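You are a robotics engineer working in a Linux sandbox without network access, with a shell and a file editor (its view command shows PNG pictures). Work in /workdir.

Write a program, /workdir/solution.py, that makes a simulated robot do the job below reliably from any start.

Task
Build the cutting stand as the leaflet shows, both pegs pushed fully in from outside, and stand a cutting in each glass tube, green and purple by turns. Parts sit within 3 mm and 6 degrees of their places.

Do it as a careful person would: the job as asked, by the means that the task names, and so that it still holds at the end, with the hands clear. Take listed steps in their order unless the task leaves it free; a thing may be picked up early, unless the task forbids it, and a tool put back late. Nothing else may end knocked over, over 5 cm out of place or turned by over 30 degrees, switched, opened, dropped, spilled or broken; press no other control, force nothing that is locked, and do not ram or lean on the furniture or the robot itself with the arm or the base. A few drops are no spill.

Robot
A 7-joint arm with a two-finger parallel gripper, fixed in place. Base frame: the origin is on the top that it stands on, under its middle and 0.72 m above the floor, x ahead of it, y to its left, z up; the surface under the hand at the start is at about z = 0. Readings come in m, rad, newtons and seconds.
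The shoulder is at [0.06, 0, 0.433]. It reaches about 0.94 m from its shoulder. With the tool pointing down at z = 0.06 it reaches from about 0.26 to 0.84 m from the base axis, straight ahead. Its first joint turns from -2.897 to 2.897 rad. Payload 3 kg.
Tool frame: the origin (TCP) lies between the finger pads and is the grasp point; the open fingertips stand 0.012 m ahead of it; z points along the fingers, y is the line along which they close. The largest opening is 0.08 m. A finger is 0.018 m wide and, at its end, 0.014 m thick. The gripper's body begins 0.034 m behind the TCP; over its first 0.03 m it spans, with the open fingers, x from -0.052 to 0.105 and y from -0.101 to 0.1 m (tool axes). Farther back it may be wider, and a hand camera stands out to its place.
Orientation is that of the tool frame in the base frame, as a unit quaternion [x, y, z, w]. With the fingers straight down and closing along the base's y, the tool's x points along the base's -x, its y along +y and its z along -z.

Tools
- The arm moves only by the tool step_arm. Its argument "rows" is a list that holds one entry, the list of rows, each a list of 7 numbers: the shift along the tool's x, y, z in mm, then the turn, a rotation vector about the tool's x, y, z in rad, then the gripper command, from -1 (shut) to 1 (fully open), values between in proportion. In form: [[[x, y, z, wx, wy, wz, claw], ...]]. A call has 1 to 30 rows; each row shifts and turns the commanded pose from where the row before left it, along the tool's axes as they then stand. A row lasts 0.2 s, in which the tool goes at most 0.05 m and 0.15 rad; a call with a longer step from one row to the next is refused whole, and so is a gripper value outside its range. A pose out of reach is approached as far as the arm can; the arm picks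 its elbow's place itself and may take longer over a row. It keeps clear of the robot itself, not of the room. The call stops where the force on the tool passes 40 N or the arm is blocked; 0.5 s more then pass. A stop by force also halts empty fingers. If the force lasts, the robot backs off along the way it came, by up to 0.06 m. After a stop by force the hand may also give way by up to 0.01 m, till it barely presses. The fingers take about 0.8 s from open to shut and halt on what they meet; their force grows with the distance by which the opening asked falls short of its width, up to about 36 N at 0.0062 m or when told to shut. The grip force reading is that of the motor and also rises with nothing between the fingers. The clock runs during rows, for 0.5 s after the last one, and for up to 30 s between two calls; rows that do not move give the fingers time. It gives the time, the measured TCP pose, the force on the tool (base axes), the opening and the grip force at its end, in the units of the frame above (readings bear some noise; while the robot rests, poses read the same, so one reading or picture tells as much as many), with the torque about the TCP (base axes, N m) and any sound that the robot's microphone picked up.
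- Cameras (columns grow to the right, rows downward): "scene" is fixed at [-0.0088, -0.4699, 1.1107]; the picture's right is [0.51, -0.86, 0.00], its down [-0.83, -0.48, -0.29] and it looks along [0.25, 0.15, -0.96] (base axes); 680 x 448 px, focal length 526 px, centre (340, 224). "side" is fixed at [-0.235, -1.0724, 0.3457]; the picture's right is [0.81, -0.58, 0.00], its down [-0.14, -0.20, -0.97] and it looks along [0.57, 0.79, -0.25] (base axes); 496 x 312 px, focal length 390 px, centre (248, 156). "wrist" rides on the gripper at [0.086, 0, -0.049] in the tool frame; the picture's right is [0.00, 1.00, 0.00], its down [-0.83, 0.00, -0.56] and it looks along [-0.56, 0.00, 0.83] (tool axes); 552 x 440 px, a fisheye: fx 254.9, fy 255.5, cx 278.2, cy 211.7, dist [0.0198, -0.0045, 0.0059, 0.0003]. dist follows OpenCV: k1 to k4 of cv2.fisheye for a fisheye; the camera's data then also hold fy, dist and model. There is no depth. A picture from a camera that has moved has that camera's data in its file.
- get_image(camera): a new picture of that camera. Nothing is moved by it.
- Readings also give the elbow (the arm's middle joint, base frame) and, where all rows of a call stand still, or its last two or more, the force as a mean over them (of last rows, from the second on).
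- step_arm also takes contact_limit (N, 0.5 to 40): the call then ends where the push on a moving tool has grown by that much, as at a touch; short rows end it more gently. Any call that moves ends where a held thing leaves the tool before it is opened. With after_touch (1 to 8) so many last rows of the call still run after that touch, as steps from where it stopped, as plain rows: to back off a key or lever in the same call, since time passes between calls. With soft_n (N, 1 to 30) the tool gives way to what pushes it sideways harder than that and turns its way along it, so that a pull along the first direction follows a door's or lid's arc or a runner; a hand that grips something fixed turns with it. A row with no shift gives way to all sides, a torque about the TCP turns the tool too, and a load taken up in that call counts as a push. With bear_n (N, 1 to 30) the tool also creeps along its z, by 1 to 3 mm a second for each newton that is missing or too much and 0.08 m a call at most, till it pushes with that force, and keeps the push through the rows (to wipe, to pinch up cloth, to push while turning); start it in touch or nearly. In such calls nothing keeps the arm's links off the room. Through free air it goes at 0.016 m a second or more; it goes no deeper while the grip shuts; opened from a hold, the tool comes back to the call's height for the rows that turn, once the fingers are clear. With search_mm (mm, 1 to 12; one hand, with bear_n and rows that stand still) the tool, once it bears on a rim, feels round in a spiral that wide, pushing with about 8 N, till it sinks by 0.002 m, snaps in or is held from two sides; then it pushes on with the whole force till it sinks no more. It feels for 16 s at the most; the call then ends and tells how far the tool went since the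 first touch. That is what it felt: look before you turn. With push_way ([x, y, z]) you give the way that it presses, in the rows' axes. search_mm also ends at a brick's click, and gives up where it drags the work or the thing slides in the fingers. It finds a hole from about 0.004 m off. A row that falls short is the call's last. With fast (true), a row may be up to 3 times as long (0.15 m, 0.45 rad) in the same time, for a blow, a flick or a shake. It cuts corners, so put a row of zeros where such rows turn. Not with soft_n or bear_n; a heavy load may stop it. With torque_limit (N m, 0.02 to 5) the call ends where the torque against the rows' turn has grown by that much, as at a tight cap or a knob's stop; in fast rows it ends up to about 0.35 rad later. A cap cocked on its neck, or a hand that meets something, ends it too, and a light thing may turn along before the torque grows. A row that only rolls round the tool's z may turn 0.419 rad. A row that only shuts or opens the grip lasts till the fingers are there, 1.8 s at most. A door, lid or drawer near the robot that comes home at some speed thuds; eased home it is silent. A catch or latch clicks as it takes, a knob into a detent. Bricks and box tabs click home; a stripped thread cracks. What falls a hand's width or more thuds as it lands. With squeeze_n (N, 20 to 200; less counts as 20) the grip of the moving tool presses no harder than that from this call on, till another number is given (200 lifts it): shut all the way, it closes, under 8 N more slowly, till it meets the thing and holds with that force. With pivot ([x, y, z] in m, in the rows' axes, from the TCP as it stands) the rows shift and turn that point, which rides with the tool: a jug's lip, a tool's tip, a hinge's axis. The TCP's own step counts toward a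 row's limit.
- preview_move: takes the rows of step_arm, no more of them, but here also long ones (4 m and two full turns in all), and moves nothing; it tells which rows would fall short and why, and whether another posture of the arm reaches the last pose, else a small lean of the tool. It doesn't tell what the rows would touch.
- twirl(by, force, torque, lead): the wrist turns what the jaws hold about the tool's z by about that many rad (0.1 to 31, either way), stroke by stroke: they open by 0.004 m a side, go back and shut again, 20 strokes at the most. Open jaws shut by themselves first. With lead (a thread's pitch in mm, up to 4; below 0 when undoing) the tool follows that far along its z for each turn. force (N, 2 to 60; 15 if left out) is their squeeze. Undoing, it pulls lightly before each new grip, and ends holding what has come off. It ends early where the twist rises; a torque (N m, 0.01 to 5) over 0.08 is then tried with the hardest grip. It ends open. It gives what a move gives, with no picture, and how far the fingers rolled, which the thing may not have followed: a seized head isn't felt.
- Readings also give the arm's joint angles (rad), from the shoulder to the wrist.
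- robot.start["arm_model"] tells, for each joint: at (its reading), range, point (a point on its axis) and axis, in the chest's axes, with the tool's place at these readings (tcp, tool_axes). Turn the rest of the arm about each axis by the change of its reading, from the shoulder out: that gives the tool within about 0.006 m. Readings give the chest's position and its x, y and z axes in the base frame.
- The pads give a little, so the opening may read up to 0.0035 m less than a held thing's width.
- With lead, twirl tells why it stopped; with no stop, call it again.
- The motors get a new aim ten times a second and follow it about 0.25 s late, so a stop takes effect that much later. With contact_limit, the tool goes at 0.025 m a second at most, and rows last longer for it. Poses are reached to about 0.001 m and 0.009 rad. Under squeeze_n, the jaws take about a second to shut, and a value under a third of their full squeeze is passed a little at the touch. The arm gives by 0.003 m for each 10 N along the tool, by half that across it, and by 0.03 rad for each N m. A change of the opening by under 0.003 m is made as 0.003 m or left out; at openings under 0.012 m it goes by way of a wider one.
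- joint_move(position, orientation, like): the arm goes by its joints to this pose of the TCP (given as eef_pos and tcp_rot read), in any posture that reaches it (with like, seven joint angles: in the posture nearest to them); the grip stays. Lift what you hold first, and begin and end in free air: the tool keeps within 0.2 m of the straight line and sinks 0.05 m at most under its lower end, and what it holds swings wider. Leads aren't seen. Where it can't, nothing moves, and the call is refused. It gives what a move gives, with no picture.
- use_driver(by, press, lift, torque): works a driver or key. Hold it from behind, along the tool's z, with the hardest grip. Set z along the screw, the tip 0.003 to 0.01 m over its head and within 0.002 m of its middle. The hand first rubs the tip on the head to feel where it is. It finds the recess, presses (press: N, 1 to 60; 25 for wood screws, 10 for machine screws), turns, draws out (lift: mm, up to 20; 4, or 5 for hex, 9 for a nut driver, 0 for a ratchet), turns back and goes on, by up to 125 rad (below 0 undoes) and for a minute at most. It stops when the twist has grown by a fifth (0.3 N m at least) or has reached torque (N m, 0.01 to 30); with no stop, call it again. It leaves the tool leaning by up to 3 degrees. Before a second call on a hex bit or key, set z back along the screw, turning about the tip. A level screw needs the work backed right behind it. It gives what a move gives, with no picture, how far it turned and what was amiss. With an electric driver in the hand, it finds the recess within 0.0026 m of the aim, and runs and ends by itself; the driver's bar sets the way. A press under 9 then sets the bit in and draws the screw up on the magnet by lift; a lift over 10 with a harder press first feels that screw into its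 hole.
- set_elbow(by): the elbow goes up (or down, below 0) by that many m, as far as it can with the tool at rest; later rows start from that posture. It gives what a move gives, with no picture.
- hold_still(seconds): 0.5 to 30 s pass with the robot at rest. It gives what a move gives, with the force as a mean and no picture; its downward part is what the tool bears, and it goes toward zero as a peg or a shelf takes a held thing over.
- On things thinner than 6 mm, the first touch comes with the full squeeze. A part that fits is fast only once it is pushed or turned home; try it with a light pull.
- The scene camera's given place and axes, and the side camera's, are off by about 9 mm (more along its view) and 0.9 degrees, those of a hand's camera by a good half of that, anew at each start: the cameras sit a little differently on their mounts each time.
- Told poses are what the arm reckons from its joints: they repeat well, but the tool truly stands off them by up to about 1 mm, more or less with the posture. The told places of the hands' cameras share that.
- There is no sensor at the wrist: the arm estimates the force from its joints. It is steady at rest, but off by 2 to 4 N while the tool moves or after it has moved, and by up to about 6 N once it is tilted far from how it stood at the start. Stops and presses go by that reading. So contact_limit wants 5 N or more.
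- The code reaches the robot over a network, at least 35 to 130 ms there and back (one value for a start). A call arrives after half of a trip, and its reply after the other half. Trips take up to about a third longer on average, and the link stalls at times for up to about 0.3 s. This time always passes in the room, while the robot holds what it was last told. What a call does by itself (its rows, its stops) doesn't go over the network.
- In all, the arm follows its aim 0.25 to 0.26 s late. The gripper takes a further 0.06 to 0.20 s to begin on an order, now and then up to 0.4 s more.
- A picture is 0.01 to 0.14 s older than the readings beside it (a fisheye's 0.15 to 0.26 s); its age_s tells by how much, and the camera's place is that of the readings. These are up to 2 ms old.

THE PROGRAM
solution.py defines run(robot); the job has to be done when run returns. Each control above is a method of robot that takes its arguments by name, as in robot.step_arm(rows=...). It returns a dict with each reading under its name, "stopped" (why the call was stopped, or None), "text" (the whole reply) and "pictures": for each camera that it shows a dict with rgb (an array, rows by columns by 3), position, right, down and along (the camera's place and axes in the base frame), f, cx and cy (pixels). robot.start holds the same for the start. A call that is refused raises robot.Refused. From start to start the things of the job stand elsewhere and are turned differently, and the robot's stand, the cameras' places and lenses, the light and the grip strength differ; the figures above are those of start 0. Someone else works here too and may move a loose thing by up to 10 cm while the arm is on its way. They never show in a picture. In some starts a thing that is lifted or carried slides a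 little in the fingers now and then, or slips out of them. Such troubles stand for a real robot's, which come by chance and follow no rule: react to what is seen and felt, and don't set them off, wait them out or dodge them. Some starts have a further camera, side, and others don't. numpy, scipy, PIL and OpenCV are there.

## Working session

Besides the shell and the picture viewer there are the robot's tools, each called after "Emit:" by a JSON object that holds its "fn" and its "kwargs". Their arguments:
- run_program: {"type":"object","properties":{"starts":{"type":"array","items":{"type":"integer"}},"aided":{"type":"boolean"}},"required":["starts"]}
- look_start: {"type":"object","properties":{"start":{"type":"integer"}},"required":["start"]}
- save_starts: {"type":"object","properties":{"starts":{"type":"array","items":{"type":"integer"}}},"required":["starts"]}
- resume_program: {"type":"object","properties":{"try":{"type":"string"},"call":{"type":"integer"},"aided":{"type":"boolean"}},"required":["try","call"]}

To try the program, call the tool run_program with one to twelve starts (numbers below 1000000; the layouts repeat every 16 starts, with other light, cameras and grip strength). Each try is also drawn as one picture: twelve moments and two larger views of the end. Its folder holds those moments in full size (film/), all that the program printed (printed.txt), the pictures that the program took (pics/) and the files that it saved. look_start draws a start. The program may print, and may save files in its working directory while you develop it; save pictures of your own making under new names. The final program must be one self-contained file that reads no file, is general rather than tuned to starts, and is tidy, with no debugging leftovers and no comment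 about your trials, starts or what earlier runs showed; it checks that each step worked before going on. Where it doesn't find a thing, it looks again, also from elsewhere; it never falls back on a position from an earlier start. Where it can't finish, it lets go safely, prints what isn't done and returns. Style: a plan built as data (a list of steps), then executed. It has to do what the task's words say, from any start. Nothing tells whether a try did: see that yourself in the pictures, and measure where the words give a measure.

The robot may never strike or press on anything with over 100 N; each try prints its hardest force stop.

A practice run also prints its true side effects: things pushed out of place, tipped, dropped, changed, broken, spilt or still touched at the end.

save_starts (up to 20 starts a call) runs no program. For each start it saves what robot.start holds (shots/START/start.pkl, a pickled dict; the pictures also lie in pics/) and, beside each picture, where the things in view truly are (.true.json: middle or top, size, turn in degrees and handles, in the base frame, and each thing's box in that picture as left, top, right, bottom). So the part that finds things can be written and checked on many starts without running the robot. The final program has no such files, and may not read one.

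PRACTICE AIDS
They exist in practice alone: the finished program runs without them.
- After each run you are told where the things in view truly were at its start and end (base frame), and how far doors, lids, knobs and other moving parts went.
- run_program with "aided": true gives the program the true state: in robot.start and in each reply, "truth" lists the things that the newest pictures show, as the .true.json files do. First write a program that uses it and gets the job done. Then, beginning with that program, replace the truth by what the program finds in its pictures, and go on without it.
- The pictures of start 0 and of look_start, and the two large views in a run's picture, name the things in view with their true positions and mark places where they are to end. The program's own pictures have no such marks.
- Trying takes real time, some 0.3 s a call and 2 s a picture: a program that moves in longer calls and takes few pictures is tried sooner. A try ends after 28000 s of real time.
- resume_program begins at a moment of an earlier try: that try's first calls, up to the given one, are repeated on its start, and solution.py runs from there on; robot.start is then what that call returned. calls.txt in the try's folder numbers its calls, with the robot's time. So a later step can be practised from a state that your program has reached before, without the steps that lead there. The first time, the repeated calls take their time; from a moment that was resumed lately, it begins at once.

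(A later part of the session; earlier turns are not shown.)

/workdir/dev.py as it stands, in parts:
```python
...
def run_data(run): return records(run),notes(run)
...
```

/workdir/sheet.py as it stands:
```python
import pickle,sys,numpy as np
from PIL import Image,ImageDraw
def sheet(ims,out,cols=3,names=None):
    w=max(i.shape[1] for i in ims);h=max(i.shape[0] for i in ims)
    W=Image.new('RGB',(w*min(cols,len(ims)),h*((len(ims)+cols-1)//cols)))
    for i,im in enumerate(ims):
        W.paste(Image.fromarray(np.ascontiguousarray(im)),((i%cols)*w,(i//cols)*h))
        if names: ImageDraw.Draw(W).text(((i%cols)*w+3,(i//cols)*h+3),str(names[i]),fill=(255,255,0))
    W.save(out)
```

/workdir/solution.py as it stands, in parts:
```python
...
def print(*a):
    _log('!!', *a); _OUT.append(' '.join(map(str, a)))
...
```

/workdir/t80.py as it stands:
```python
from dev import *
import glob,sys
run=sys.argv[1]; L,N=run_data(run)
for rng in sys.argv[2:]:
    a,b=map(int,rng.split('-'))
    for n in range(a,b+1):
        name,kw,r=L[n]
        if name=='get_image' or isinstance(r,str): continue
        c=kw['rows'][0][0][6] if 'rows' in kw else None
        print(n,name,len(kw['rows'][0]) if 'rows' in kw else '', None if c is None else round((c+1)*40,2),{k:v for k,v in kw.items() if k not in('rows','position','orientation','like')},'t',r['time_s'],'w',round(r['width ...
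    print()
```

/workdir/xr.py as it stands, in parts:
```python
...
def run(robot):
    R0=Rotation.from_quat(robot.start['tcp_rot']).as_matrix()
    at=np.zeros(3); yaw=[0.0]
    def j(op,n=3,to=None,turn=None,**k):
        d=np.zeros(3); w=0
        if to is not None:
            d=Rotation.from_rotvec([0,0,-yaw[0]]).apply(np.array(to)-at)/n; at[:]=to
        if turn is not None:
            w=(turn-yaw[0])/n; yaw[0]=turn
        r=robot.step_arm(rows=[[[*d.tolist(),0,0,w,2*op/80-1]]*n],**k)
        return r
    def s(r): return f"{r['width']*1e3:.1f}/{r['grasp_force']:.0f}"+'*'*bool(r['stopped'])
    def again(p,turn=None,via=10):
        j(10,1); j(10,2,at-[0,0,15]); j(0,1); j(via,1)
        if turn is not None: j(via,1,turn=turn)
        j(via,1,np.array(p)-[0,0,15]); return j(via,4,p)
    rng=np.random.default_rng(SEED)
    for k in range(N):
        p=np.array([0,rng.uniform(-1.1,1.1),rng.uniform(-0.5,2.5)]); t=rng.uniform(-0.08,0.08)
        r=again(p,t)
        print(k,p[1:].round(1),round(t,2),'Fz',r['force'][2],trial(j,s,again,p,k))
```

```bash
cd /workdir && ./py t80.py 035_start3014 416-428; ./py t80.py 054_start20011 598-609; grep -n -E '^\[(59[0-9]|60[0-9])\]' runs/054_start20011/log.txt | cut -c1-200; grep -n -E '^\[(41[0-9]|42[0-9])\]' runs/035_start3014/log.txt | cut -c1-200; ls runs | grep -E '^0(5[5-9]|6[0-2])'; for r in runs/05[5-9]* runs/06[0-2]*; do echo $r; cat $r/printed.txt | cut -c1-200 | head -30; done
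```

```text
416 step_arm 1 16.0 {} t 698.1 w 15.7 F 0.0 [0.7, -0.3, 2.1] [148. 749.  98.] 
418 step_arm 3 10.0 {} t 702.2 w 9.4 F 0.0 [0.8, -0.3, 2.0] [148. 749.  98.] 
419 joint_move  None {} t 704.8 w 9.4 F 0.0 [-0.2, -0.3, 0.5] [ 75. 746. 288.] 
420 joint_move  None {} t 707.4 w 9.4 F 0.1 [-1.2, 0.1, 1.7] [108. 774. 226.] 
421 joint_move  None {} t 708.7 w 9.4 F 0.1 [-0.4, -1.1, 1.8] [107. 774.  76.] 
422 step_arm 1 10.0 {} t 709.5 w 9.4 F 0.1 [-0.2, -1.2, 1.9] [108. 774.  76.] 
424 step_arm 8 10.0 {'contact_limit': 10} t 713.1 w 9.4 F 0.0 [-0.8, 0.2, 1.4] [112. 800.  28.] 
425 step_arm 6 10.0 {'contact_limit': 10} t 714.8 w 9.4 F 0.1 [-0.9, -0.4, 1.3] [112. 803.  24.] 
426 step_arm 3 2.0 {'squeeze_n': 200} t 716.8 w 2.2 F 40.6 [-0.8, -0.4, 1.3] [112. 803.  23.] stopped in row 3: the held thing left the tool; the commanded pose is 
427 step_arm 3 10.0 {} t 718.2 w 10.1 F 0.1 [-0.9, -0.4, 1.0] [112. 803.  23.] 
428 step_arm 7 10.0 {'contact_limit': 10} t 721.6 w 10.1 F 0.0 [-1.5, -0.1, 1.3] [108. 775.  76.] 

598 step_arm 1 44.0 {} t 1062.7 w 43.9 F 0.0 [1.0, 0.3, 0.5] [196. 768. 123.] 
600 step_arm 3 0.0 {'squeeze_n': 200} t 1065.0 w 0.0 F 25.3 [0.7, 0.6, 0.2] [196. 768. 123.] 
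601 joint_move  None {} t 1067.0 w 0.0 F 24.7 [-0.2, 0.2, 0.5] [218. 740. 250.] 
602 joint_move  None {} t 1068.8 w 0.0 F 25.0 [0.6, -0.9, 0.1] [243. 709.  81.] 
603 step_arm 3 10.0 {} t 1070.2 w 10.1 F 0.0 [0.8, -1.0, 0.4] [242. 708.  81.] 
605 step_arm 8 10.0 {'contact_limit': 10} t 1073.7 w 10.1 F 0.0 [-0.1, -0.1, 0.6] [239. 707.  27.] 
606 step_arm 6 10.0 {'contact_limit': 10} t 1075.5 w 10.1 F 0.1 [-0.5, 0.3, 0.2] [238. 707.  22.] 
607 step_arm 3 2.7 {'squeeze_n': 200} t 1077.0 w 2.5 F 29.2 [-1.8, 0.1, 2.1] [238. 707.  22.] stopped in row 3: the held thing left the tool; the commanded pose is 
608 step_arm 7 2.7 {'contact_limit': 10} t 1079.8 w 2.2 F 28.4 [-0.4, 0.6, 0.2] [238. 707.  70.] 
609 step_arm 7 2.7 {'contact_limit': 10} t 1082.8 w 2.2 F 28.3 [0.1, 0.0, 0.1] [238. 708. 120.] 

404:[593] search purple cutting True [234.34 682.72  10.17  86.36  61.86 169.89]
405:[593] take purple cutting False (np.float64(14.2), array([  -9.35,    4.39,   26.31, -136.18,  -85.77,  -68.71]))
406:[599] recognise purple cutting Match(share=np.float64(0.9782608695652174), count=46) [-0.17 -0.56  0.64  0.12  0.02 -5.47]
407:[599] take purple cutting False (np.float64(14.3), array([ -9.85,   3.58,  24.36, 124.51,  83.98, 105.04]))
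408:[604] recognise purple cutting Match(share=np.float64(0.9722222222222222), count=36) [-0.37  0.54  0.04  0.23  0.16 -0.13]
410:[607] width 0.0025 squeeze 29.2 off [-0.22  0.09 -0.52  0.02  0.02 -0.12]
352:[410]     stand 0.71 599 False [315.14 376.19  21.54   0.15  -0.09  82.  ] lean 0.0
353:[410]   sight green cutting Match(share=np.float64(0.9444444444444444), count=36) [-2.63  3.85  0.85  0.96  3.39 41.04]
354:[410] === step purple cutting in tube 2 t 685.8 cpu 81
355:[410] take purple cutting False None
356:[417] recognise purple cutting Match(share=np.float64(0.9565217391304348), count=46) [ 0.63 -0.28  1.01 -0.48 -0.6  -5.37]
357:[417] take purple cutting False (np.float64(14.7), array([  -9.09,    8.79,  113.37, -178.09,  -60.88,  -45.73]))
358:[423] recognise purple cutting Match(share=np.float64(0.9565217391304348), count=46) [ 0.14  0.4  -0.25  0.32 -0.19 -1.49]
360:[426] width 0.0022 squeeze 40.6 off [ 0.16 -0.14  0.3   0.11 -0.11 -0.05]
362:[427] === step green cutting in tube 3 t 718.2 cpu 86
055_start20011
056_start20011
057_start20011
058_start20011
059_start20011
060_start20011
061_start20011
062_start20011
runs/055_start20011
[0.2381, 0.7079, 0.0216] 0.0099 1074.2
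2.7 3 (0, 0, 0) 1075.7 0.0025 30.9 [-1.8, 0.7, -0.1] stopped in row 3: the held thing left th
2.7 3 (0, 0, 0) 1076.8 0.0022 29.7 [-0.3, 0.3, 0.7] 
runs/056_start20011
[0.2381, 0.7079, 0.0216] 0.0099 1074.2
4.3 3 (0, 0, 0) 1075.5 0.005 4.0 [-0.9, 0.4, 1.4] 
4.3 3 (0, 0, 0) 1076.7 0.0049 3.4 [-0.7, 0.3, 1.3] 
10 3 (0, 0, 0) 1078.0 0.0097 0.0 [-0.3, 0.3, 1.1] 
4.3 3 (0, 0, 0) 1080.1 0.0045 3.2 [-0.7, 1.0, 1.4] 
3.0 3 (0, 0, 0) 1081.0 0.0041 1.9 [-1.0, 0.7, 0.8] stopped in row 2: the held thing left th
3.0 3 (0, 0, 0) 1082.8 0.0029 33.6 [-1.3, 0.4, 1.6] 
10 3 (0, 0, 0) 1084.0 0.0092 0.1 [-0.3, 1.0, 1.3] 
2.7 3 (0, 0, 0) 1085.3 0.004 6.1 [-0.8, 1.2, 1.4] 
2.7 3 (0, 0, 0) 1086.5 0.0038 5.6 [-0.7, 1.1, 1.3] 
4.3 3 (0, 0, 0) 1087.7 0.0041 2.5 [-0.3, 0.9, 1.4] 
2.7 3 (0, 0, 0) 1089.6 0.0029 33.0 [-0.1, 1.0, 1.3] 
2.7 3 (0, 0, 0) 1090.8 0.0038 4.6 [-0.2, 0.9, 1.3] 
runs/057_start20011
[0.2381, 0.7079, 0.0216] 0.0099 1074.2
2.7 3 (0, 0, 0) 1075.7 0.0025 30.9 [-1.8, 0.7, -0.1] stopped in row 3: the held thing left th
10 1 (0, 0, 0) 1076.6 0.0104 0.0 [0.0, 0.2, 0.4] 
10 10 (0, 0, -3) 1079.2 0.0104 0.1 [-0.8, -0.3, 0.0] 
runs/058_start20011
[0, 16, 13.5, 9, 3.7] [[16.0, 13.0, 7.9, 4.0], [16.0, 13.0, 7.9, 4.0]]
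[0, 16, 13.5, 11, 3.7] [[16.0, 13.0, 10.8, 3.8], [16.0, 13.0, 11.2, 4.1]]
[0, 14, 16.5, 11, 3.7] [[14.0, 16.9, 11.0, 4.0], [14.0, 16.9, 11.0, 4.0]]
[0, 12, 14.5, 11, 3.7] [[12.1, 14.9, 11.0, 4.0], [12.1, 14.9, 11.0, 4.0]]
[0, 12, 14.5, 9, 3.7] [[12.1, 14.9, 7.9, 4.0], [12.1, 14.9, 7.9, 4.0]]
[0, 11, 3.7] [[11.0, 4.0], [11.0, 4.0]]
[0, 9, 3.7] [[10.1, 4.0], [10.1, 4.0]]
[0, 10, 11, 3.7] [[10.1, 11.0, 4.0], [10.1, 11.0, 4.0]]
[0, 10, 9, 3.7] [[10.1, 10.1, 4.0], [10.1, 10.1, 4.0]]
[0, 3, 11, 3.7] [[2.0, 11.0, 4.0], [2.0, 11.0, 4.0]]
[0, 2, 11, 3.7] [[2.0, 11.0, 4.0], [2.0, 11.0, 4.0]]
[0, 1.6, 11, 3.7] [[2.0, 11.0, 4.0], [2.0, 11.0, 4.0]]
[0, 10, 3.7] [[10.1, 4.0], [10.1, 4.0]]
[0, 10, 3.2] [[10.1, 4.0], [10.1, 4.0]]
[0, 10, 5, 3] [[10.1, 5.8, 2.7], [10.1, 4.0, 4.0]]
[0, 10, 6, 3] [[10.1, 5.8, 2.5], [10.1, 5.9, 4.0]]
[0, 16, 6, 3.4] [[16.0, 5.9, 3.8], [16.0, 5.9, 4.0]]
[0, 20, 11, 3.7] [[20.0, 11.0, 4.0], [20.0, 11.0, 4.0]]
[0, 40, 11, 3.7] [[40.0, 11.0, 4.0], [40.0, 11.0, 4.0]]
[0, 80, 11, 3.7] [[60.1, 11.2, 4.3], [59.9, 11.0, 4.0]]
[0, 80, 10, 3.7] [[59.2, 10.4, 2.9], [59.2, 10.4, 2.9]]
runs/059_start20011
0 [0.  2.4] -0.06 Fz 4.0 A 2.3/30*
1 [1.  0.4] -0.01 Fz 0.1 E 4.0/7
2 [0.7 0.7] 0.01 Fz -0.5 D 4.9/3 4.1/7
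3 [-1.   1.8] 0.01 Fz 0.6 A 4.1/7
4 [-0.4  1.9] -0.03 Fz 4.5 E 4.0/6
5 [-0.1 -0.1] -0.02 Fz 0.8 D 4.3/2 3.8/5
6 [-0.7  0.3] 0.04 Fz 0.1 A 4.1/8
7 [-0.5  1. ] 0.08 Fz 4.0 E 4.1/8
8 [1.  1.7] 0.01 Fz 0.2 D 4.3/1 3.6/6
9 [-0.5 -0. ] 0.08 Fz 0.4 A 2.0/0*
10 [ 0.  -0.2] 0.02 Fz 0.8 E 2.0/0
11 [0.6 1.3] 0.07 Fz 0.7 D 4.1/1 3.6/5
12 [-1.   1.1] -0.01 Fz 0.7 A 3.4/5
13 [-1.   1.4] 0.06 Fz 1.1 E 3.8/6
14 [0.2 0.3] 0.05 Fz 1.6 D 4.1/1 2.2/0
15 [0. 1.] 0.04 Fz 0.8 A 3.6/5
16 [-0.8  2. ] 0.03 Fz 0.2 E 3.8/6
17 [0.6 0.1] 0.05 Fz 0.6 D 4.1/1 2.2/1
18 [-0.7 -0.3] 0.06 Fz 0.5 A 2.0/0*
19 [0.8 2.1] -0.0 Fz 1.1 E 3.8/6
20 [-0.5 -0.5] 0.02 Fz 0.3 D 4.0/0 2.2/0
21 [0.5 2. ] -0.03 Fz 0.5 A 3.6/6
22 [-0.6  1.4] 0.05 Fz 0.5 E 3.8/6
23 [ 1. -0.] -0.0 Fz 0.2 D 4.1/1 3.4/6
24 [0.9 0.8] 0.01 Fz 1.4 A 3.6/6
25 [-1.   1.5] 0.07 Fz 0.1 E 4.0/6
26 [0.7 2.2] 0.03 Fz 1.4 D 4.3/1 3.6/5
27 [-0.6  1.8] -0.05 Fz 0.5 A 3.6/5
28 [ 0.7 -0.3] 0.05 Fz 0.0 E 3.6/5
29 [-0.7  0.6] -0.03 Fz 1.1 D 4.3/1 3.6/6
runs/060_start20011
0 [0 0] 0.0 Fz 0.7 D 5.2/4 2.3/30*
1 [0 0] 0.0 Fz 0.1 D 4.3/2 3.6/5
2 [0 0] 0.0 Fz 0.3 D 4.3/1 3.6/6
runs/061_start20011
0 [0 0] 0.0 Fz 0.7 E 4.5/8
1 [0 0] 0.0 Fz 2.5 E 4.1/7
2 [0 0] 0.0 Fz 1.1 E 4.3/7
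3 [0 0] 0.0 Fz 3.9 E 2.5/30*
runs/062_start20011
10 2.7:9.5>3.2 3.2:9.4>2.9 3.5:10.3>2.5 3.7:10.1>4.1 3.9:10.1>4.1 3.9:10.4>4.9 4.1:10.3>4.3 4.3:9.5>4.7
9.5 2.7:9.4>2.7 3.2:10.1>2.2 3.5:9.4>2.9 3.7:10.3>4.5 3.9:9.5>4.3 3.9:9.5>3.2 4.1:10.1>4.1 4.3:10.1>4.1
10.5 2.7:10.4>2.9 3.2:10.3>2.3 3.5:11.0>3.8 3.7:10.6>3.2 3.9:10.6>3.2 3.9:10.6>3.2 4.1:10.4>4.9 4.3:10.1>4.1
11.5 2.7:12.1>2.0 3.2:11.2>2.2 3.5:11.9>3.8 3.7:11.3>4.7 3.9:12.1>4.0 3.9:11.3>4.7 4.1:12.1>4.0 4.3:11.7>3.2
16 2.7:16.4>2.5 3.2:16.4>2.9 3.5:16.4>2.9 3.7:16.0>4.0 3.9:15.7>3.2 3.9:16.2>4.3 4.1:15.7>3.2 4.3:16.4>4.7
15 2.7:14.6>3.2 3.2:15.1>2.5 3.5:14.8>3.2 3.7:14.8>3.6 3.9:15.5>4.9 3.9:14.9>3.8 4.1:15.3>4.7 4.3:14.8>3.6
17 2.7:17.5>2.9 3.2:17.1>2.2 3.5:16.6>3.2 3.7:17.1>4.1 3.9:16.9>4.0 3.9:16.7>3.2 4.1:16.6>3.1 4.3:17.3>4.7
```

```bash
cd /workdir && grep -n -A400 'step green cutting in tube 1' runs/063_start20044/log.txt | grep -v -E 'land|held|stand 0|before|inside|gate|sight|candidate' | cut -c1-190 | head -150
```

```text
331:[385] === step green cutting in tube 1 t 630.7 cpu 65
332-[385] take green cutting True (np.float64(5.5), array([   9.42,   -1.6 ,  112.35, -180.  ,   75.  ,   -9.64]))
333-[392] recognise green cutting Match(share=np.float64(1.0), count=41) [-0.24  0.57 -1.47 -0.18 -0.05  6.73]
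334-[392] take green cutting True (np.float64(5.2), array([   9.16,   -2.7 ,  112.35, -180.  ,   75.  ,  -16.43]))
335-[396] recognise green cutting Match(share=np.float64(1.0), count=46) [ 0.05 -0.27 -0.2  -0.19 -0.24 -3.39]
336-[399] width 0.0043 squeeze 5.2 off [ 0.17 -0.41 -0.13 -0.1  -0.2   0.01]
351-[421] === step purple cutting in tube 2 t 692.1 cpu 69
352-[421] take purple cutting True (np.float64(7.3), array([  9.55,  -4.7 , 115.22, 180.  ,  60.  , -26.21]))
353-[427] recognise purple cutting Match(share=np.float64(0.0), count=40) [-2.63  2.32  1.06  0.93  0.88 -5.48]
354-!! purple cutting in tube 2: the purple cutting isn't where it was
355-[427] === step green cutting in tube 3 t 701.1 cpu 70
356-[433] search board True [336.29 689.44   0.     0.     0.    89.91]
357-[445] search purple cutting True [191.23 873.6    0.87 -85.53 -35.74  95.04]
358-[445] take green cutting True (np.float64(4.3), array([ -10.45,    2.  ,  115.22, -180.  ,   60.  ,  169.18]))
359-[451] recognise green cutting Match(share=np.float64(1.0), count=46) [-1.46  0.91  1.14  0.7   1.02  0.22]
360-[451] take green cutting True (np.float64(4.4), array([ -10.44,    2.04,  115.22, -180.  ,   60.  ,  168.94]))
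361-[455] recognise green cutting Match(share=np.float64(1.0), count=46) [-0.81  0.22  0.03  0.21  0.46  0.27]
362-[458] width 0.0045 squeeze 5.8 off [-0.07 -0.5  -0.18 -0.07  0.09  0.15]
377-[480] === step purple cutting in tube 4 t 790.2 cpu 77
378-[480] take purple cutting True (np.float64(18.8), array([ -7.5 ,   5.91,  83.65,   0.  , -75.  , 141.8 ]))
379-[487] recognise purple cutting Match(share=np.float64(1.0), count=46) [-0.86  0.27 -1.   -0.05 -0.02 -1.05]
380-[487] take purple cutting True (np.float64(18.5), array([ -7.61,   5.77,  83.65,   0.  , -75.  , 142.84]))
381-[491] recognise purple cutting Match(share=np.float64(1.0), count=46) [-0.47 -0.04  0.31  0.08  0.4   0.62]
382-[494] width 0.0043 squeeze 5.7 off [-0.31 -0.27  0.09  0.01  0.08 -0.03]
397-[516] === step green cutting in tube 5 t 846.5 cpu 80
398-[516] take green cutting False (np.float64(12.2), array([-11.21,   3.51, 115.97, 165.92,  69.05, 150.28]))
399-[522] recognise green cutting Match(share=np.float64(0.9782608695652174), count=46) [-1.48  0.74  0.21  0.84  1.16 -1.76]
400-[522] take green cutting False (np.float64(12.9), array([-11.58,   3.23, 115.47, 163.87,  72.01, 150.08]))
401-[526] recognise green cutting Match(share=np.float64(1.0), count=46) [ 0.45  0.15 -0.15  0.13 -0.79 -1.65]
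402-[529] width 0.0043 squeeze 5.3 off [-0.44 -0.43  0.3  -0.18  0.07  0.01]
404-[551] search green cutting True [618.48 316.31   1.69  76.17  68.77 -90.29]
405-[551] take green cutting True (np.float64(4.5), array([  -7.63,    2.85,  103.77, -180.  ,   60.  ,  159.54]))
406-[557] recognise green cutting Match(share=np.float64(1.0), count=46) [-0.48  0.1   0.67 -0.21  0.85 -0.81]
407-[557] take green cutting True (np.float64(4.9), array([  -9.43,    4.94,  115.22, -180.  ,   60.  ,  152.37]))
408-[562] recognise green cutting Match(share=np.float64(1.0), count=40) [ 0.43 -0.11 -0.11 -0.01 -1.12 -3.58]
409-[565] width 0.0043 squeeze 5.3 off [ 0.26  0.24 -0.15 -0.01 -0.06  0.04]
411-!! green cutting in tube 5: the part in the hand was lost on the way
412-[569] === step purple cutting in tube 2 t 943.4 cpu 86
413-!! purple cutting in tube 2: the green cutting slipped out of the fingers
414-[569] === step green cutting in tube 5 t 943.4 cpu 86
415-[581] search green cutting True [621.27 287.01   1.34 -71.22 -75.81 124.81]
416-[581] take green cutting True (np.float64(3.5), array([ 10.34,  -2.5 , 115.22, 180.  ,  60.  , -13.59]))
417-[587] recognise green cutting Match(share=np.float64(0.9782608695652174), count=46) [0.6  0.76 0.47 0.1  0.49 5.71]
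418-[587] take green cutting True (np.float64(3.4), array([   7.68,   -2.7 ,  113.77, -180.  ,   60.  ,  -19.37]))
419-[592] recognise green cutting Match(share=np.float64(1.0), count=46) [ 0.08 -0.06 -0.01 -0.1   0.04 -1.05]
420-[595] width 0.0043 squeeze 5.8 off [-0.09 -0.    0.25  0.02 -0.34  0.17]
435-[616] === step purple cutting in tube 2 t 1026.2 cpu 92
436-[616] take purple cutting False None
437-[623] recognise purple cutting Match(share=np.float64(0.9782608695652174), count=46) [ -0.03  -0.23   0.94   0.61   0.62 -26.34]
438-[623] take purple cutting False None
439-[623] loosen Slide False [183.67 145.     2.5   -0.   -85.51 -81.95]
440-[626] drag board Match(share=0.8801545905049092, count=224) [335.73 689.82  -1.16  -0.13   0.    89.99] [310.92 664.73   0.     0.     0.    89.86]
441-[628] width 0.03 squeeze 24.4 off [ 0.15  0.22 -0.3   0.16 -0.    0.15]
442-[637] search board True [312.74 665.55   0.     0.     0.    89.74]
443-[649] search purple cutting True [190.98 873.39   0.91 -77.67 -70.38  86.15]
444-[649] take purple cutting False None
445-[656] recognise purple cutting Match(share=np.float64(0.9130434782608695), count=46) [-0.67 -0.05  1.08  0.15  0.6   2.66]
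446-[656] take purple cutting False None
447-[656] loosen Slide False [206.99 122.89   2.5   -0.   -85.51 -82.05]
448-[660] drag board Match(share=0.9570508462633108, count=229) [311.88 666.64  -1.08  -0.07   0.03  89.84] [335.65 654.42   0.     0.     0.    89.86]
449-[662] width 0.04 squeeze 24.3 off [ 0.14 -0.19  0.   -0.08  0.08  0.01]
450-[671] search board True [336.51 654.84   0.     0.     0.    89.65]
451-[683] search purple cutting True [190.53 873.65   0.61 -77.92 -70.38  86.42]
452-[683] take purple cutting False None
453-[689] recognise purple cutting Match(share=np.float64(0.9130434782608695), count=46) [-0.16 -0.62  0.58  0.12  0.65  2.9 ]
454-[689] take purple cutting False None
455-[689] loosen Slide False [217.32 146.93   2.5    0.   -85.51 -81.95]
456-[693] drag board Match(share=0.9458951351759226, count=230) [335.3  654.96  -1.42  -0.07   0.09  89.7 ] [360.42 664.61   0.     0.     0.    89.86]
457-[695] width 0.04 squeeze 23.8 off [ 0.26  0.27  0.3   0.16 -0.    0.11]
458-[704] search board True [362.07 663.73   0.     0.     0.    89.66]
459-[716] search purple cutting True [188.6  873.38   2.84 -87.07 -10.89  97.55]
460-[716] take purple cutting False None
461-[723] recognise purple cutting Match(share=np.float64(0.9782608695652174), count=46) [ -0.99   1.29  -1.35   0.23   1.31 -50.52]
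462-[723] take purple cutting False None
463-[723] loosen Slide False [208.18 172.57   2.5   -0.   -85.51 -81.98]
464-[728] drag board Match(share=0.8977525550872087, count=224) [361.51 664.03  -1.34  -0.13  -0.01  89.75] [370.73 689.33   0.     0.     0.    89.86]
465-[730] width 0.03 squeeze 23.8 off [ 0.22  0.51  0.2   0.16 -0.   -0.08]
466-[739] search board True [371.47 688.07   0.     0.     0.    89.59]
467-[751] search purple cutting True [189.6  873.37   1.9  -86.28 -21.8   96.45]
468-[751] take purple cutting False None
469-[758] recognise purple cutting Match(share=np.float64(0.9782608695652174), count=46) [ -0.67   0.49  -0.7    0.45   0.89 -39.77]
470-[758] take purple cutting False None
471-[758] loosen Slide False [183.77 181.64   2.5    0.   -85.51 -81.78]
472-[762] drag board Match(share=0.8940874834966767, count=223) [370.94 688.63  -1.53  -0.12  -0.01  89.68] [360.42 664.61   0.     0.     0.    89.86]
473-[764] width 0.03 squeeze 24.8 off [-0.42 -0.09  0.2  -0.08 -0.24  0.  ]
474-[773] search board True [361.58 665.31   0.     0.     0.    89.7 ]
475-[785] search purple cutting True [189.71 873.28   1.46 -85.44 -13.33  96.98]
476-[785] take purple cutting False None
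477-[792] recognise purple cutting Match(share=np.float64(0.9782608695652174), count=46) [ -0.55   0.51  -0.4   -0.27   0.2  -48.09]
478-[792] take purple cutting False None
479-[792] loosen Slide False [206.81 171.71   2.5   -0.   -85.51 -81.99]
480-[796] drag board Match(share=0.9071197226443098, count=223) [360.96 665.88  -1.4   -0.12   0.03  89.81] [370.73 689.33   0.     0.     0.    89.86]
481-[798] width 0.03 squeeze 24.8 off [-0.35 -0.02 -0.2  -0.08 -0.24 -0.02]
482-[807] search board True [371.09 686.89   0.     0.     0.    89.67]
483-[819] search purple cutting True [190.63 873.23   1.82 -77.27 -71.38  85.61]
484-[819] take purple cutting False None
485-[826] recognise purple cutting Match(share=np.float64(1.0), count=46) [-0.42 -0.45  0.55 -0.13  0.24  7.13]
486-[826] take purple cutting False None
487-[826] loosen Slide False [184.77 181.23   2.5   -0.   -85.51 -82.19]
488-[830] drag board Match(share=0.8966338586279502, count=225) [370.87 687.21  -1.18  -0.12  -0.01  89.77] [360.42 664.61   0.     0.     0.    89.86]
489-[832] width 0.03 squeeze 24.1 off [-0.22 -0.13 -0.1  -0.16  0.   -0.07]
490-!! purple cutting in tube 2: the purple cutting can't be brought to its place
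491-[834] === step purple cutting in tube 2 t 1392.7 cpu 124
492-[841] search board True [361.07 665.92   0.     0.     0.    89.89]
493-[853] search purple cutting True [190.36 873.09   1.98 -78.31 -71.25  86.43]
494-[853] take purple cutting False None
495-[860] recognise purple cutting Match(share=np.float64(0.9782608695652174), count=46) [-1.15  0.53  0.33  0.52  0.47  7.9 ]
496-[860] take purple cutting False None
497-[860] loosen Slide False [207.05 170.7    2.5   -0.   -85.51 -82.12]
498-[864] drag board Match(share=0.8976229036759052, count=224) [360.72 666.56  -1.1   -0.11   0.    90.  ] [370.73 689.33   0.     0.     0.    89.86]
499-[866] width 0.03 squeeze 23.9 off [ 0.25  0.12  0.3   0.08 -0.08  0.  ]
500-[875] search board True [371.73 687.69   0.     0.     0.    89.44]
501-[887] search purple cutting True [188.17 873.31   2.47 -86.74 -10.16  97.68]
502-[887] take purple cutting False None
503-[894] recognise purple cutting Match(share=np.float64(0.9782608695652174), count=46) [ -0.74   1.11  -1.99   0.03   1.06 -50.52]
504-[894] take purple cutting False None
505-[894] loosen Slide False [183.71 182.6    2.5    0.   -85.51 -81.68]
506-[898] drag board Match(share=0.8897288256225043, count=224) [370.86 688.    -1.41  -0.12  -0.01  89.57] [360.42 664.61   0.     0.     0.    89.86]
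507-[900] width 0.03 squeeze 23.7 off [-0.35  0.08  0.   -0.16  0.   -0.02]
508-[909] search board True [361.25 665.68   0.     0.     0.    89.81]
509-[921] search purple cutting True [188.69 873.41   1.98 -86.32 -12.53  97.32]
510-[921] take purple cutting False None
511-[928] recognise purple cutting Match(share=np.float64(0.9782608695652174), count=46) [ -0.76   0.36  -1.6    0.07   0.7  -48.13]
512-[928] take purple cutting False None
513-[928] loosen Slide False [206.84 170.79   2.5   -0.   -85.51 -81.98]
514-[932] drag board Match(share=0.900518009838249, count=224) [360.4  665.91  -1.32  -0.11   0.03  89.93] [370.73 689.33   0.     0.     0.    89.86]
515-[934] width 0.03 squeeze 23.9 off [ 0.26 -0.03  0.1  -0.08 -0.08  0.09]
516-[943] search board True [371.53 687.78   0.     0.     0.    89.55]
517-[955] search purple cutting True [190.64 873.32   1.73 -77.95 -71.58  86.33]
518-[955] take purple cutting False None
519-[962] recognise purple cutting Match(share=np.float64(1.0), count=46) [-0.65 -0.11  0.4  -0.11  0.61  8.41]
520-[962] take purple cutting False None
521-[962] loosen Slide False [183.88 181.9    2.5    0.   -85.51 -82.15]
522-[966] drag board Match(share=0.8947692774236202, count=224) [371.1  688.35  -1.18  -0.12   0.03  89.64] [360.42 664.61   0.     0.     0.    89.86]
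523-[968] width 0.03 squeeze 24.0 off [ 0.18  0.45  0.1   0.16 -0.16  0.04]
524-[977] search board True [361.12 665.54   0.     0.     0.    89.79]
525-[989] search purple cutting True [190.92 873.4    1.24 -77.33 -70.16  85.79]
526-[989] take purple cutting False None
527-[996] recognise purple cutting Match(share=np.float64(1.0), count=46) [-0.54  0.17  0.82  0.23  0.13  7.61]
528-[996] take purple cutting False None
529-[996] loosen Slide False [252.16 184.     2.5   -0.   -85.51 -62.61]
530-[1000] drag board Match(share=0.8956432865388626, count=226) [360.48 665.92  -1.29  -0.13  -0.01  89.92] [335.9  759.42   0.     0.     0.    89.86]
531-[1002] width 0.03 squeeze 23.7 off [-0.22  0.05  0.   -0.08 -0.08  0.08]
532-[1011] search board True [336.14 753.45   0.     0.     0.    89.49]
533-[1024] search purple cutting True [183.39 900.39   0.45 -84.49  -1.17 108.23]
534-[1024] take purple cutting False None
535-[1031] recognise purple cutting Match(share=np.float64(0.7368421052631579), count=38) [-0.17 -0.8   0.55 -0.64 -0.54 -7.52]
536-[1031] take purple cutting False None
537-[1031] loosen Slide True [  59.8   151.69   10.5    -0.    -88.77 -106.33]
538-[1035] drag board Match(share=0.890701510663658, count=223) [335.85 753.5   -1.27  -0.11  -0.01  89.51] [358.07 732.03   0.     0.     0.   105.86]
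```

```bash
cd /workdir && cat runs/061_start20011/solution.py | head -60; cat runs/055_start20011/solution.py | head -30; head -3 runs/055_start20011/calls.txt; sed -n '598,606p' runs/054_start20011/calls.txt | cut -c1-150; cat > t82.py <<'E'
from dev import *
import glob,sys,collections
for pre in sys.argv[1:]:
  for run in sorted(glob.glob('runs/%s_*'%pre)):
    try: L,N=run_data(run[5:])
    except Exception as e: continue
    out=[]; last=None
    for n,(name,kw,r) in enumerate(L):
        if name!='step_arm' or isinstance(r,str): continue
        a=(kw['rows'][0][0][6]+1)*40
        if 1<a<5:
            if 'squeeze_n' in kw: out.append(f"{L[n-1][2].get('width',0)*1e3:.1f}>{a:.1f}:{r['width']*1e3:.1f}/{r['grasp_force']:.0f}")
            if r['stopped'] and 'left the tool' in r['stopped']: out.append(f"[LEFT {r['width']*1e3:.1f}/{r['grasp_force']:.0f}]")
    print(run[5:],' '.join(out))
E
./py t82.py 028 031 035 | cut -c1-230
```

```text
import numpy as np
from scipy.spatial.transform import Rotation
def run(robot):
    R0=Rotation.from_quat(robot.start['tcp_rot']).as_matrix()
    at=np.zeros(3); yaw=[0.0]
    def j(op,n=3,to=None,turn=None,**k):
        d=np.zeros(3); w=0
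        if to is not None:
            d=Rotation.from_rotvec([0,0,-yaw[0]]).apply(np.array(to)-at)/n; at[:]=to
        if turn is not None:
            w=(turn-yaw[0])/n; yaw[0]=turn
        r=robot.step_arm(rows=[[[*d.tolist(),0,0,w,2*op/80-1]]*n],**k)
        return r
    def s(r): return f"{r['width']*1e3:.1f}/{r['grasp_force']:.0f}"+'*'*bool(r['stopped'])
    def again(p,turn=None,via=10):
        j(10,1); j(10,2,at-[0,0,15]); j(0,1); j(via,1)
        if turn is not None: j(via,1,turn=turn)
        j(via,1,np.array(p)-[0,0,15]); return j(via,4,p)
    rng=np.random.default_rng(SEED)
    for k in range(N):
        p,t=np.array(P[0]),P[1]
        r=again(p,t)
        print(k,p[1:].round(1),round(t,2),'Fz',r['force'][2],trial(j,s,again,p,k))
N,SEED,P=4,1,([0,0,0],0.0)
def trial(j,s,again,p,k):
    return 'E '+s(j(2.99))
import numpy as np
def run(robot):
    print(robot.start['eef_pos'],robot.start['width'],robot.start['time_s'])
    def j(op,n=3,d=(0,0,0),**k):
        r=robot.step_arm(rows=[[[*d,0,0,0,2*op/80-1]]*n],**k)
        print(op,n,d,r['time_s'],r['width'],r['grasp_force'],r['force'],(r['stopped'] or '')[:40])
        return r
    trial(j,robot)
def trial(j,robot):
    j(2.7,squeeze_n=200)
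    j(2.7)
    robot.get_image(camera='wrist')
1 1.0 s step_arm
2 2.7 s joint_move
3 3.5 s step_arm
598 1067.0 s joint_move
599 1068.8 s joint_move
600 1070.2 s step_arm
601 1070.2 s get_image
602 1073.7 s step_arm
603 1075.5 s step_arm
604 1077.0 s step_arm
605 1079.8 s step_arm
606 1082.8 s step_arm
028_start0 15.5>2.0:3.6/10 15.8>2.0:3.6/7 15.5>2.0:3.6/8 15.8>2.0:3.3/6 16.5>2.0:3.6/10
028_start10 16.5>2.0:3.8/12 15.7>2.0:3.2/10 15.4>2.0:3.8/12 15.7>2.0:3.5/10
028_start11 16.1>2.0:3.2/9 9.1>2.0:3.5/12 16.1>2.0:3.5/8 15.7>2.0:3.5/9 10.1>2.0:3.2/8 16.4>2.0:3.5/8 15.7>2.0:3.8/11
028_start13 16.6>2.0:3.6/5 9.4>2.0:4.0/7 16.6>2.0:4.0/7 15.8>2.0:4.0/7 9.4>2.0:3.6/5 16.2>2.0:4.3/6 10.1>2.0:4.0/7 15.5>2.0:4.3/10
028_start15 15.8>2.0:3.9/7 15.8>2.0:4.3/9 16.1>2.0:4.2/6 9.3>2.0:2.7/1 16.5>2.0:3.7/7 10.0>2.0:2.0/0
028_start2 16.0>2.0:4.3/8 10.1>2.0:3.5/6 16.4>2.0:3.9/6 16.0>2.0:3.9/8 10.1>2.0:3.5/6 16.4>2.0:3.9/6 9.7>2.0:3.9/6 15.6>2.0:3.9/8
028_start3 
028_start6 15.1>2.0:3.9/7 9.9>2.0:3.9/7 16.4>2.0:3.6/8 9.4>2.0:3.6/8 16.4>2.0:3.9/10 9.9>2.0:3.6/8 16.1>2.0:3.6/8 9.4>2.0:3.4/7 16.4>2.0:3.9/8 16.1>2.0:2.1/0
031_start16 15.5>2.0:3.8/10 15.7>2.0:3.6/8 15.5>2.0:4.1/11 15.8>2.0:3.6/9 15.8>2.0:3.6/10
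031_start24 14.8>2.0:3.6/8 15.7>2.0:4.1/9 16.0>2.0:3.6/8 15.5>2.0:3.6/9 15.5>2.0:3.8/9 10.5>2.0:3.5/8 15.5>2.0:4.2/10
031_start28 16.2>2.0:3.9/8 16.2>2.0:3.9/8 15.9>2.0:3.6/8 15.9>2.0:3.9/8 9.6>2.0:3.6/8 16.5>2.0:3.6/8
031_start33 16.2>2.0:3.8/8 16.0>2.0:4.0/6 15.8>2.0:4.0/8 15.8>2.0:3.8/7 15.8>2.0:4.2/7
031_start36 15.9>2.0:4.1/11 15.9>2.0:3.8/10 15.7>2.0:4.1/12 15.7>2.0:4.1/11 15.9>2.0:3.8/10
031_start37 15.9>2.0:4.4/7 16.1>2.0:4.1/7 16.1>2.0:3.9/6 16.1>2.0:4.6/6 16.1>2.0:3.9/6
031_start41 17.0>2.0:3.8/10 16.1>2.0:3.8/9 15.8>2.0:4.1/9 15.8>2.0:4.1/10 9.8>2.0:4.3/11 16.3>2.0:3.1/6
031_start43 15.1>2.0:3.8/8 9.2>2.0:3.8/9 16.5>2.0:3.8/8 15.9>2.0:3.8/7 15.9>2.0:3.8/8 10.0>2.0:3.2/8 16.5>2.0:3.5/8
031_start45 16.0>2.0:3.8/9 9.9>2.0:3.8/9 16.6>2.0:3.5/8 15.7>2.0:4.2/10 9.9>2.0:3.8/9 15.4>2.0:4.2/11 9.9>2.0:3.8/8 15.7>2.0:3.8/10
031_start46 16.0>2.0:4.0/5 10.3>2.0:4.3/5 16.0>2.0:4.0/5 16.0>2.0:4.5/6 16.3>2.0:4.0/8 10.0>2.0:4.3/5 16.3>2.0:4.0/4
035_start10009 16.0>2.0:3.8/8 16.0>2.0:3.8/8 16.0>2.0:3.8/6 15.7>2.0:4.2/9 9.9>2.0:4.5/9 15.7>2.0:3.8/7
035_start1043 16.2>2.0:4.0/6 16.1>2.0:4.0/6 10.0>2.0:4.3/6 16.1>2.0:4.1/8 16.1>2.0:4.1/5 10.0>2.0:4.1/6 16.0>2.0:4.1/7
035_start11004 16.2>2.0:3.5/13 15.7>2.0:3.5/10 16.5>2.0:3.8/10 15.7>2.0:3.5/11 15.4>2.0:3.5/10 10.4>2.0:3.5/9 16.5>2.0:3.5/10
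035_start12014 16.4>2.0:3.8/8 16.1>2.0:4.2/7 16.1>2.0:4.6/6 10.1>2.0:3.8/6 16.1>2.0:3.8/6 15.7>2.0:4.2/7 9.8>2.0:3.8/7 15.4>2.0:3.8/8
035_start2018 15.1>2.0:3.6/8 15.9>2.0:4.2/9 9.6>2.0:3.9/10 16.4>2.0:3.6/9 9.9>2.0:3.9/8 16.1>2.0:3.9/10 16.1>2.0:3.6/8 15.6>2.0:3.9/8
035_start3014 16.0>2.0:3.8/12 9.4>2.0:2.2/41 [LEFT 2.2/41] 10.1>2.0:3.6/11 16.6>2.0:3.6/7 10.1>2.0:3.6/6 16.4>2.0:2.9/4 [LEFT 2.9/4] 10.1>2.0:3.6/13 16.2>2.0:3.6/11 10.1>2.0:3.4/7 16.4>2.0:3.4/7
035_start4007 15.2>2.0:4.0/10 16.0>2.0:3.6/10 15.8>2.0:4.0/9 9.5>2.0:4.0/9 15.8>2.0:4.0/9 15.8>2.0:4.0/9
035_start5002 15.3>2.0:3.9/9 15.9>2.0:3.9/9 15.7>2.0:4.0/11 16.0>2.0:3.5/11 15.5>2.0:3.6/12
035_start6015 16.0>2.0:3.6/10 15.6>2.0:3.8/9 15.8>2.0:3.7/7 10.4>2.0:2.2/0 16.1>2.0:3.6/9 10.0>2.0:3.6/10 16.2>2.0:3.7/9
035_start7011 10.2>2.0:3.7/10 15.6>2.0:4.2/10 15.9>2.0:3.7/10 9.7>2.0:3.7/8 15.8>2.0:3.7/9 15.9>2.0:3.6/9 10.0>2.0:3.4/8 15.8>2.0:3.7/10
035_start8005 16.2>2.0:3.7/13 15.7>2.0:3.6/13 15.6>2.0:3.3/10 16.4>2.0:3.6/10 15.6>2.0:3.5/10
035_start9000 15.0>2.0:3.8/8 15.7>2.0:4.2/9 16.1>2.0:3.8/8 15.7>2.0:3.8/10 15.7>2.0:3.8/8 10.5>2.0:3.8/10 15.7>2.0:4.2/9
```

```bash
cd /workdir && cat > solution.py <<'E'
import numpy as np
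def run(robot):
    print(robot.start['eef_pos'],robot.start['width'],robot.start['time_s'])
    def j(op,n=3,d=(0,0,0),**k):
        r=robot.step_arm(rows=[[[*d,0,0,0,2*op/80-1]]*n],**k)
        print(op,n,d,r['time_s'],r['width'],r['grasp_force'],r['force'],(r['stopped'] or '')[:40])
        return r
    j(2.0,squeeze_n=200)
    j(2.0)
    j(2.0,8,(0,0,-5),contact_limit=10)
    j(2.0,20)
E
```

```text
(no output)
```

Emit:
{"fn": "resume_program", "kwargs": {"try": "054_start20011", "call": 603}}

```text
start 20011: the program ran to its end; ended at 1084 s after 4 calls; force stops 0; side effects: cs cutting3 is still touched; picture: runs/064_start20011/film.png
truly, at the start (base frame, m): cutting stand base middle [0.319, 0.381, 0.011], turned 86.0 degrees; stand end middle [0.198, 0.142, 0.067], turned 85.0 degrees; cross peg middle [0.394, 0.122, 0.015], turned -66.0 degrees; stand end middle [0.278, 0.134, 0.067], turned 85.0 degrees; cross peg middle [0.35, 0.126, 0.015], turned -66.0 degrees; lower rail middle [0.274, 0.044, 0.02], turned 175.0 degrees; top rail middle [0.266, -0.043, 0.02], turned 175.0 degrees; glass tube middle [0.336, 0.591, 0.066], turned 92.0 degrees; mint cutting middle [0.219, 0.587, 0.086], turned 92.0 degrees; glass tube middle [0.334, 0.641, 0.066], turned 92.0 degrees; inch plant cutting middle [0.214, 0.736, 0.086], turned 92.0 degrees; glass tube middle [0.332, 0.691, 0.066], turned 92.0 degrees; mint cutting middle [0.217, 0.637, 0.086], turned 92.0 degrees; glass tube middle [0.331, 0.741, 0.066], turned 92.0 degrees; inch plant cutting middle [0.291, 0.772, 0.012], turned 177.0 degrees; glass tube middle [0.329, 0.791, 0.066], turned 92.0 degrees
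truly, at the end (base frame, m): cutting stand base middle [0.309, 0.36, 0.011], turned 103.0 degrees; stand end middle [0.337, 0.246, 0.063], turned 103.0 degrees; cross peg middle [0.337, 0.243, 0.106], turned -78.0 degrees; stand end middle [0.282, 0.475, 0.063], turned 104.0 degrees; cross peg middle [0.281, 0.479, 0.106], turned 115.0 degrees; lower rail middle [0.309, 0.361, 0.051], turned -77.0 degrees; top rail middle [0.309, 0.361, 0.093], turned -77.0 degrees; glass tube middle [0.301, 0.4, 0.075], turned -17.0 degrees; mint cutting middle [0.292, 0.435, 0.102], turned -94.0 degrees; glass tube middle [0.291, 0.439, 0.075], turned -11.0 degrees; inch plant cutting middle [0.297, 0.402, 0.102], turned 124.0 degrees; glass tube middle [0.309, 0.361, 0.075], turned -62.0 degrees; mint cutting middle [0.309, 0.363, 0.102], turned -164.0 degrees; glass tube middle [0.319, 0.322, 0.075], turned 164.0 degrees; inch plant cutting middle [0.248, 0.761, 0.044], turned 174.0 degrees; glass tube middle [0.327, 0.283, 0.075], turned -46.0 degrees
[0.2381, 0.7079, 0.0216] 0.0099 1074.2
2.0 3 (0, 0, 0) 1076.0 0.0034 8.6 [-0.7, 0.7, 0.4] 
2.0 3 (0, 0, 0) 1077.2 0.0034 8.6 [-0.5, 0.4, 0.7] 
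2.0 8 (0, 0, -5) 1079.4 0.0036 9.4 [-1.7, 0.4, 0.5] 
2.0 20 (0, 0, 0) 1083.9 0.0038 10.0 [-1.8, 0.6, -0.1]
```

```bash
cd /workdir && cat xr.py > solution.py && cat >> solution.py <<'E'
N,SEED=45,5
def trial(j,s,again,p,k):
    return s(j(2.0))+' '+s(j(2.0,6))
E
python - <<'E'
import re
s=open('/workdir/solution.py').read()
s=s.replace("print(k,p[1:].round(1),round(t,2),'Fz',r['force'][2],trial(j,s,again,p,k))","print(f\"F{r['force'][2]:.0f}\",trial(j,s,again,p,k),end=' | ')")
s=s.replace("rng.uniform(-0.5,2.5)]); t=rng.uniform(-0.08,0.08)","rng.uniform(0.3,2.8)]); t=rng.uniform(-0.14,0.14)")
open('/workdir/solution.py','w').write(s)
E
tail -8 solution.py
```

```text
    rng=np.random.default_rng(SEED)
    for k in range(N):
        p=np.array([0,rng.uniform(-1.1,1.1),rng.uniform(0.3,2.8)]); t=rng.uniform(-0.14,0.14)
        r=again(p,t)
        print(f"F{r['force'][2]:.0f}",trial(j,s,again,p,k),end=' | ')
N,SEED=45,5
def trial(j,s,again,p,k):
    return s(j(2.0))+' '+s(j(2.0,6))
```

Emit:
{"fn": "resume_program", "kwargs": {"try": "054_start20011", "call": 603}}

```text
start 20011: the program ran to its end; ended at 1549 s after 405 calls; force stops 11, the hardest at 40 N; side effects: cs cutting3 is still touched; picture: runs/065_start20011/film.png
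truly, at the start (base frame, m): cutting stand base middle [0.319, 0.381, 0.011], turned 86.0 degrees; stand end middle [0.198, 0.142, 0.067], turned 85.0 degrees; cross peg middle [0.394, 0.122, 0.015], turned -66.0 degrees; stand end middle [0.278, 0.134, 0.067], turned 85.0 degrees; cross peg middle [0.35, 0.126, 0.015], turned -66.0 degrees; lower rail middle [0.274, 0.044, 0.02], turned 175.0 degrees; top rail middle [0.266, -0.043, 0.02], turned 175.0 degrees; glass tube middle [0.336, 0.591, 0.066], turned 92.0 degrees; mint cutting middle [0.219, 0.587, 0.086], turned 92.0 degrees; glass tube middle [0.334, 0.641, 0.066], turned 92.0 degrees; inch plant cutting middle [0.214, 0.736, 0.086], turned 92.0 degrees; glass tube middle [0.332, 0.691, 0.066], turned 92.0 degrees; mint cutting middle [0.217, 0.637, 0.086], turned 92.0 degrees; glass tube middle [0.331, 0.741, 0.066], turned 92.0 degrees; inch plant cutting middle [0.291, 0.772, 0.012], turned 177.0 degrees; glass tube middle [0.329, 0.791, 0.066], turned 92.0 degrees
truly, at the end (base frame, m): cutting stand base middle [0.309, 0.36, 0.011], turned 103.0 degrees; stand end middle [0.337, 0.246, 0.063], turned 103.0 degrees; cross peg middle [0.337, 0.243, 0.106], turned -78.0 degrees; stand end middle [0.282, 0.475, 0.063], turned 104.0 degrees; cross peg middle [0.281, 0.479, 0.106], turned 115.0 degrees; lower rail middle [0.309, 0.361, 0.051], turned -77.0 degrees; top rail middle [0.309, 0.361, 0.093], turned -77.0 degrees; glass tube middle [0.301, 0.4, 0.075], turned -17.0 degrees; mint cutting middle [0.292, 0.435, 0.102], turned -94.0 degrees; glass tube middle [0.291, 0.439, 0.075], turned -11.0 degrees; inch plant cutting middle [0.297, 0.402, 0.102], turned 124.0 degrees; glass tube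 middle [0.309, 0.361, 0.075], turned -62.0 degrees; mint cutting middle [0.309, 0.363, 0.102], turned -164.0 degrees; glass tube middle [0.319, 0.322, 0.075], turned 164.0 degrees; inch plant cutting middle [0.24, 0.754, 0.012], turned 173.0 degrees; glass tube middle [0.327, 0.283, 0.075], turned -46.0 degrees
F6 3.2/8 3.2/8 | F3 3.4/8 3.4/8 | F3 3.4/7 3.4/8 | F8 3.4/8* 3.4/8* | F3 3.2/8 3.4/8 | F0 3.4/8 3.4/8 | F1 3.4/8 3.4/8 | F3 3.4/8* 3.4/7 | F4 3.4/7 3.4/8 | F1 3.4/7 3.4/8 | F2 3.4/8 3.4/8 | F1 3.4/8 3.4/8 | F0 3.4/8 3.4/8 | F2 3.4/8 3.4/8 | F2 3.2/7 3.4/8 | F2 3.4/8 3.4/8 | F5 3.4/8 3.4/8 | F4 3.4/8* 3.6/9 | F4 3.8/8 3.8/7 | F2 3.4/7 3.4/8 | F2 3.4/8 3.4/8 | F2 3.4/7 3.4/8 | F1 3.4/8 3.4/8 | F1 3.4/8 3.4/8 | F5 3.4/8 3.4/7 | F5 3.4/8* 3.4/8 | F1 3.2/7 3.4/8 | F-1 3.4/8 3.4/8 | F3 3.4/7 3.4/8 | F2 3.2/8 3.4/8 | F0 3.2/8* 3.4/9 | F3 3.4/8 3.4/7 | F0 3.4/8 3.4/8 | F0 3.4/7* 3.8/8 | F1 3.4/8 3.4/8 | F1 3.4/8 3.4/7 | F1 3.4/7 3.4/8 | F1 3.4/8 3.4/8 | F3 3.2/8 3.4/9 | F2 6.7/0* 3.4/8 | F0 3.4/7 3.4/8 | F1 3.4/8 3.4/9 | F1 3.4/8 3.4/8 | F-0 3.4/8 3.4/8 | F1 3.4/8 3.4/8 |
```

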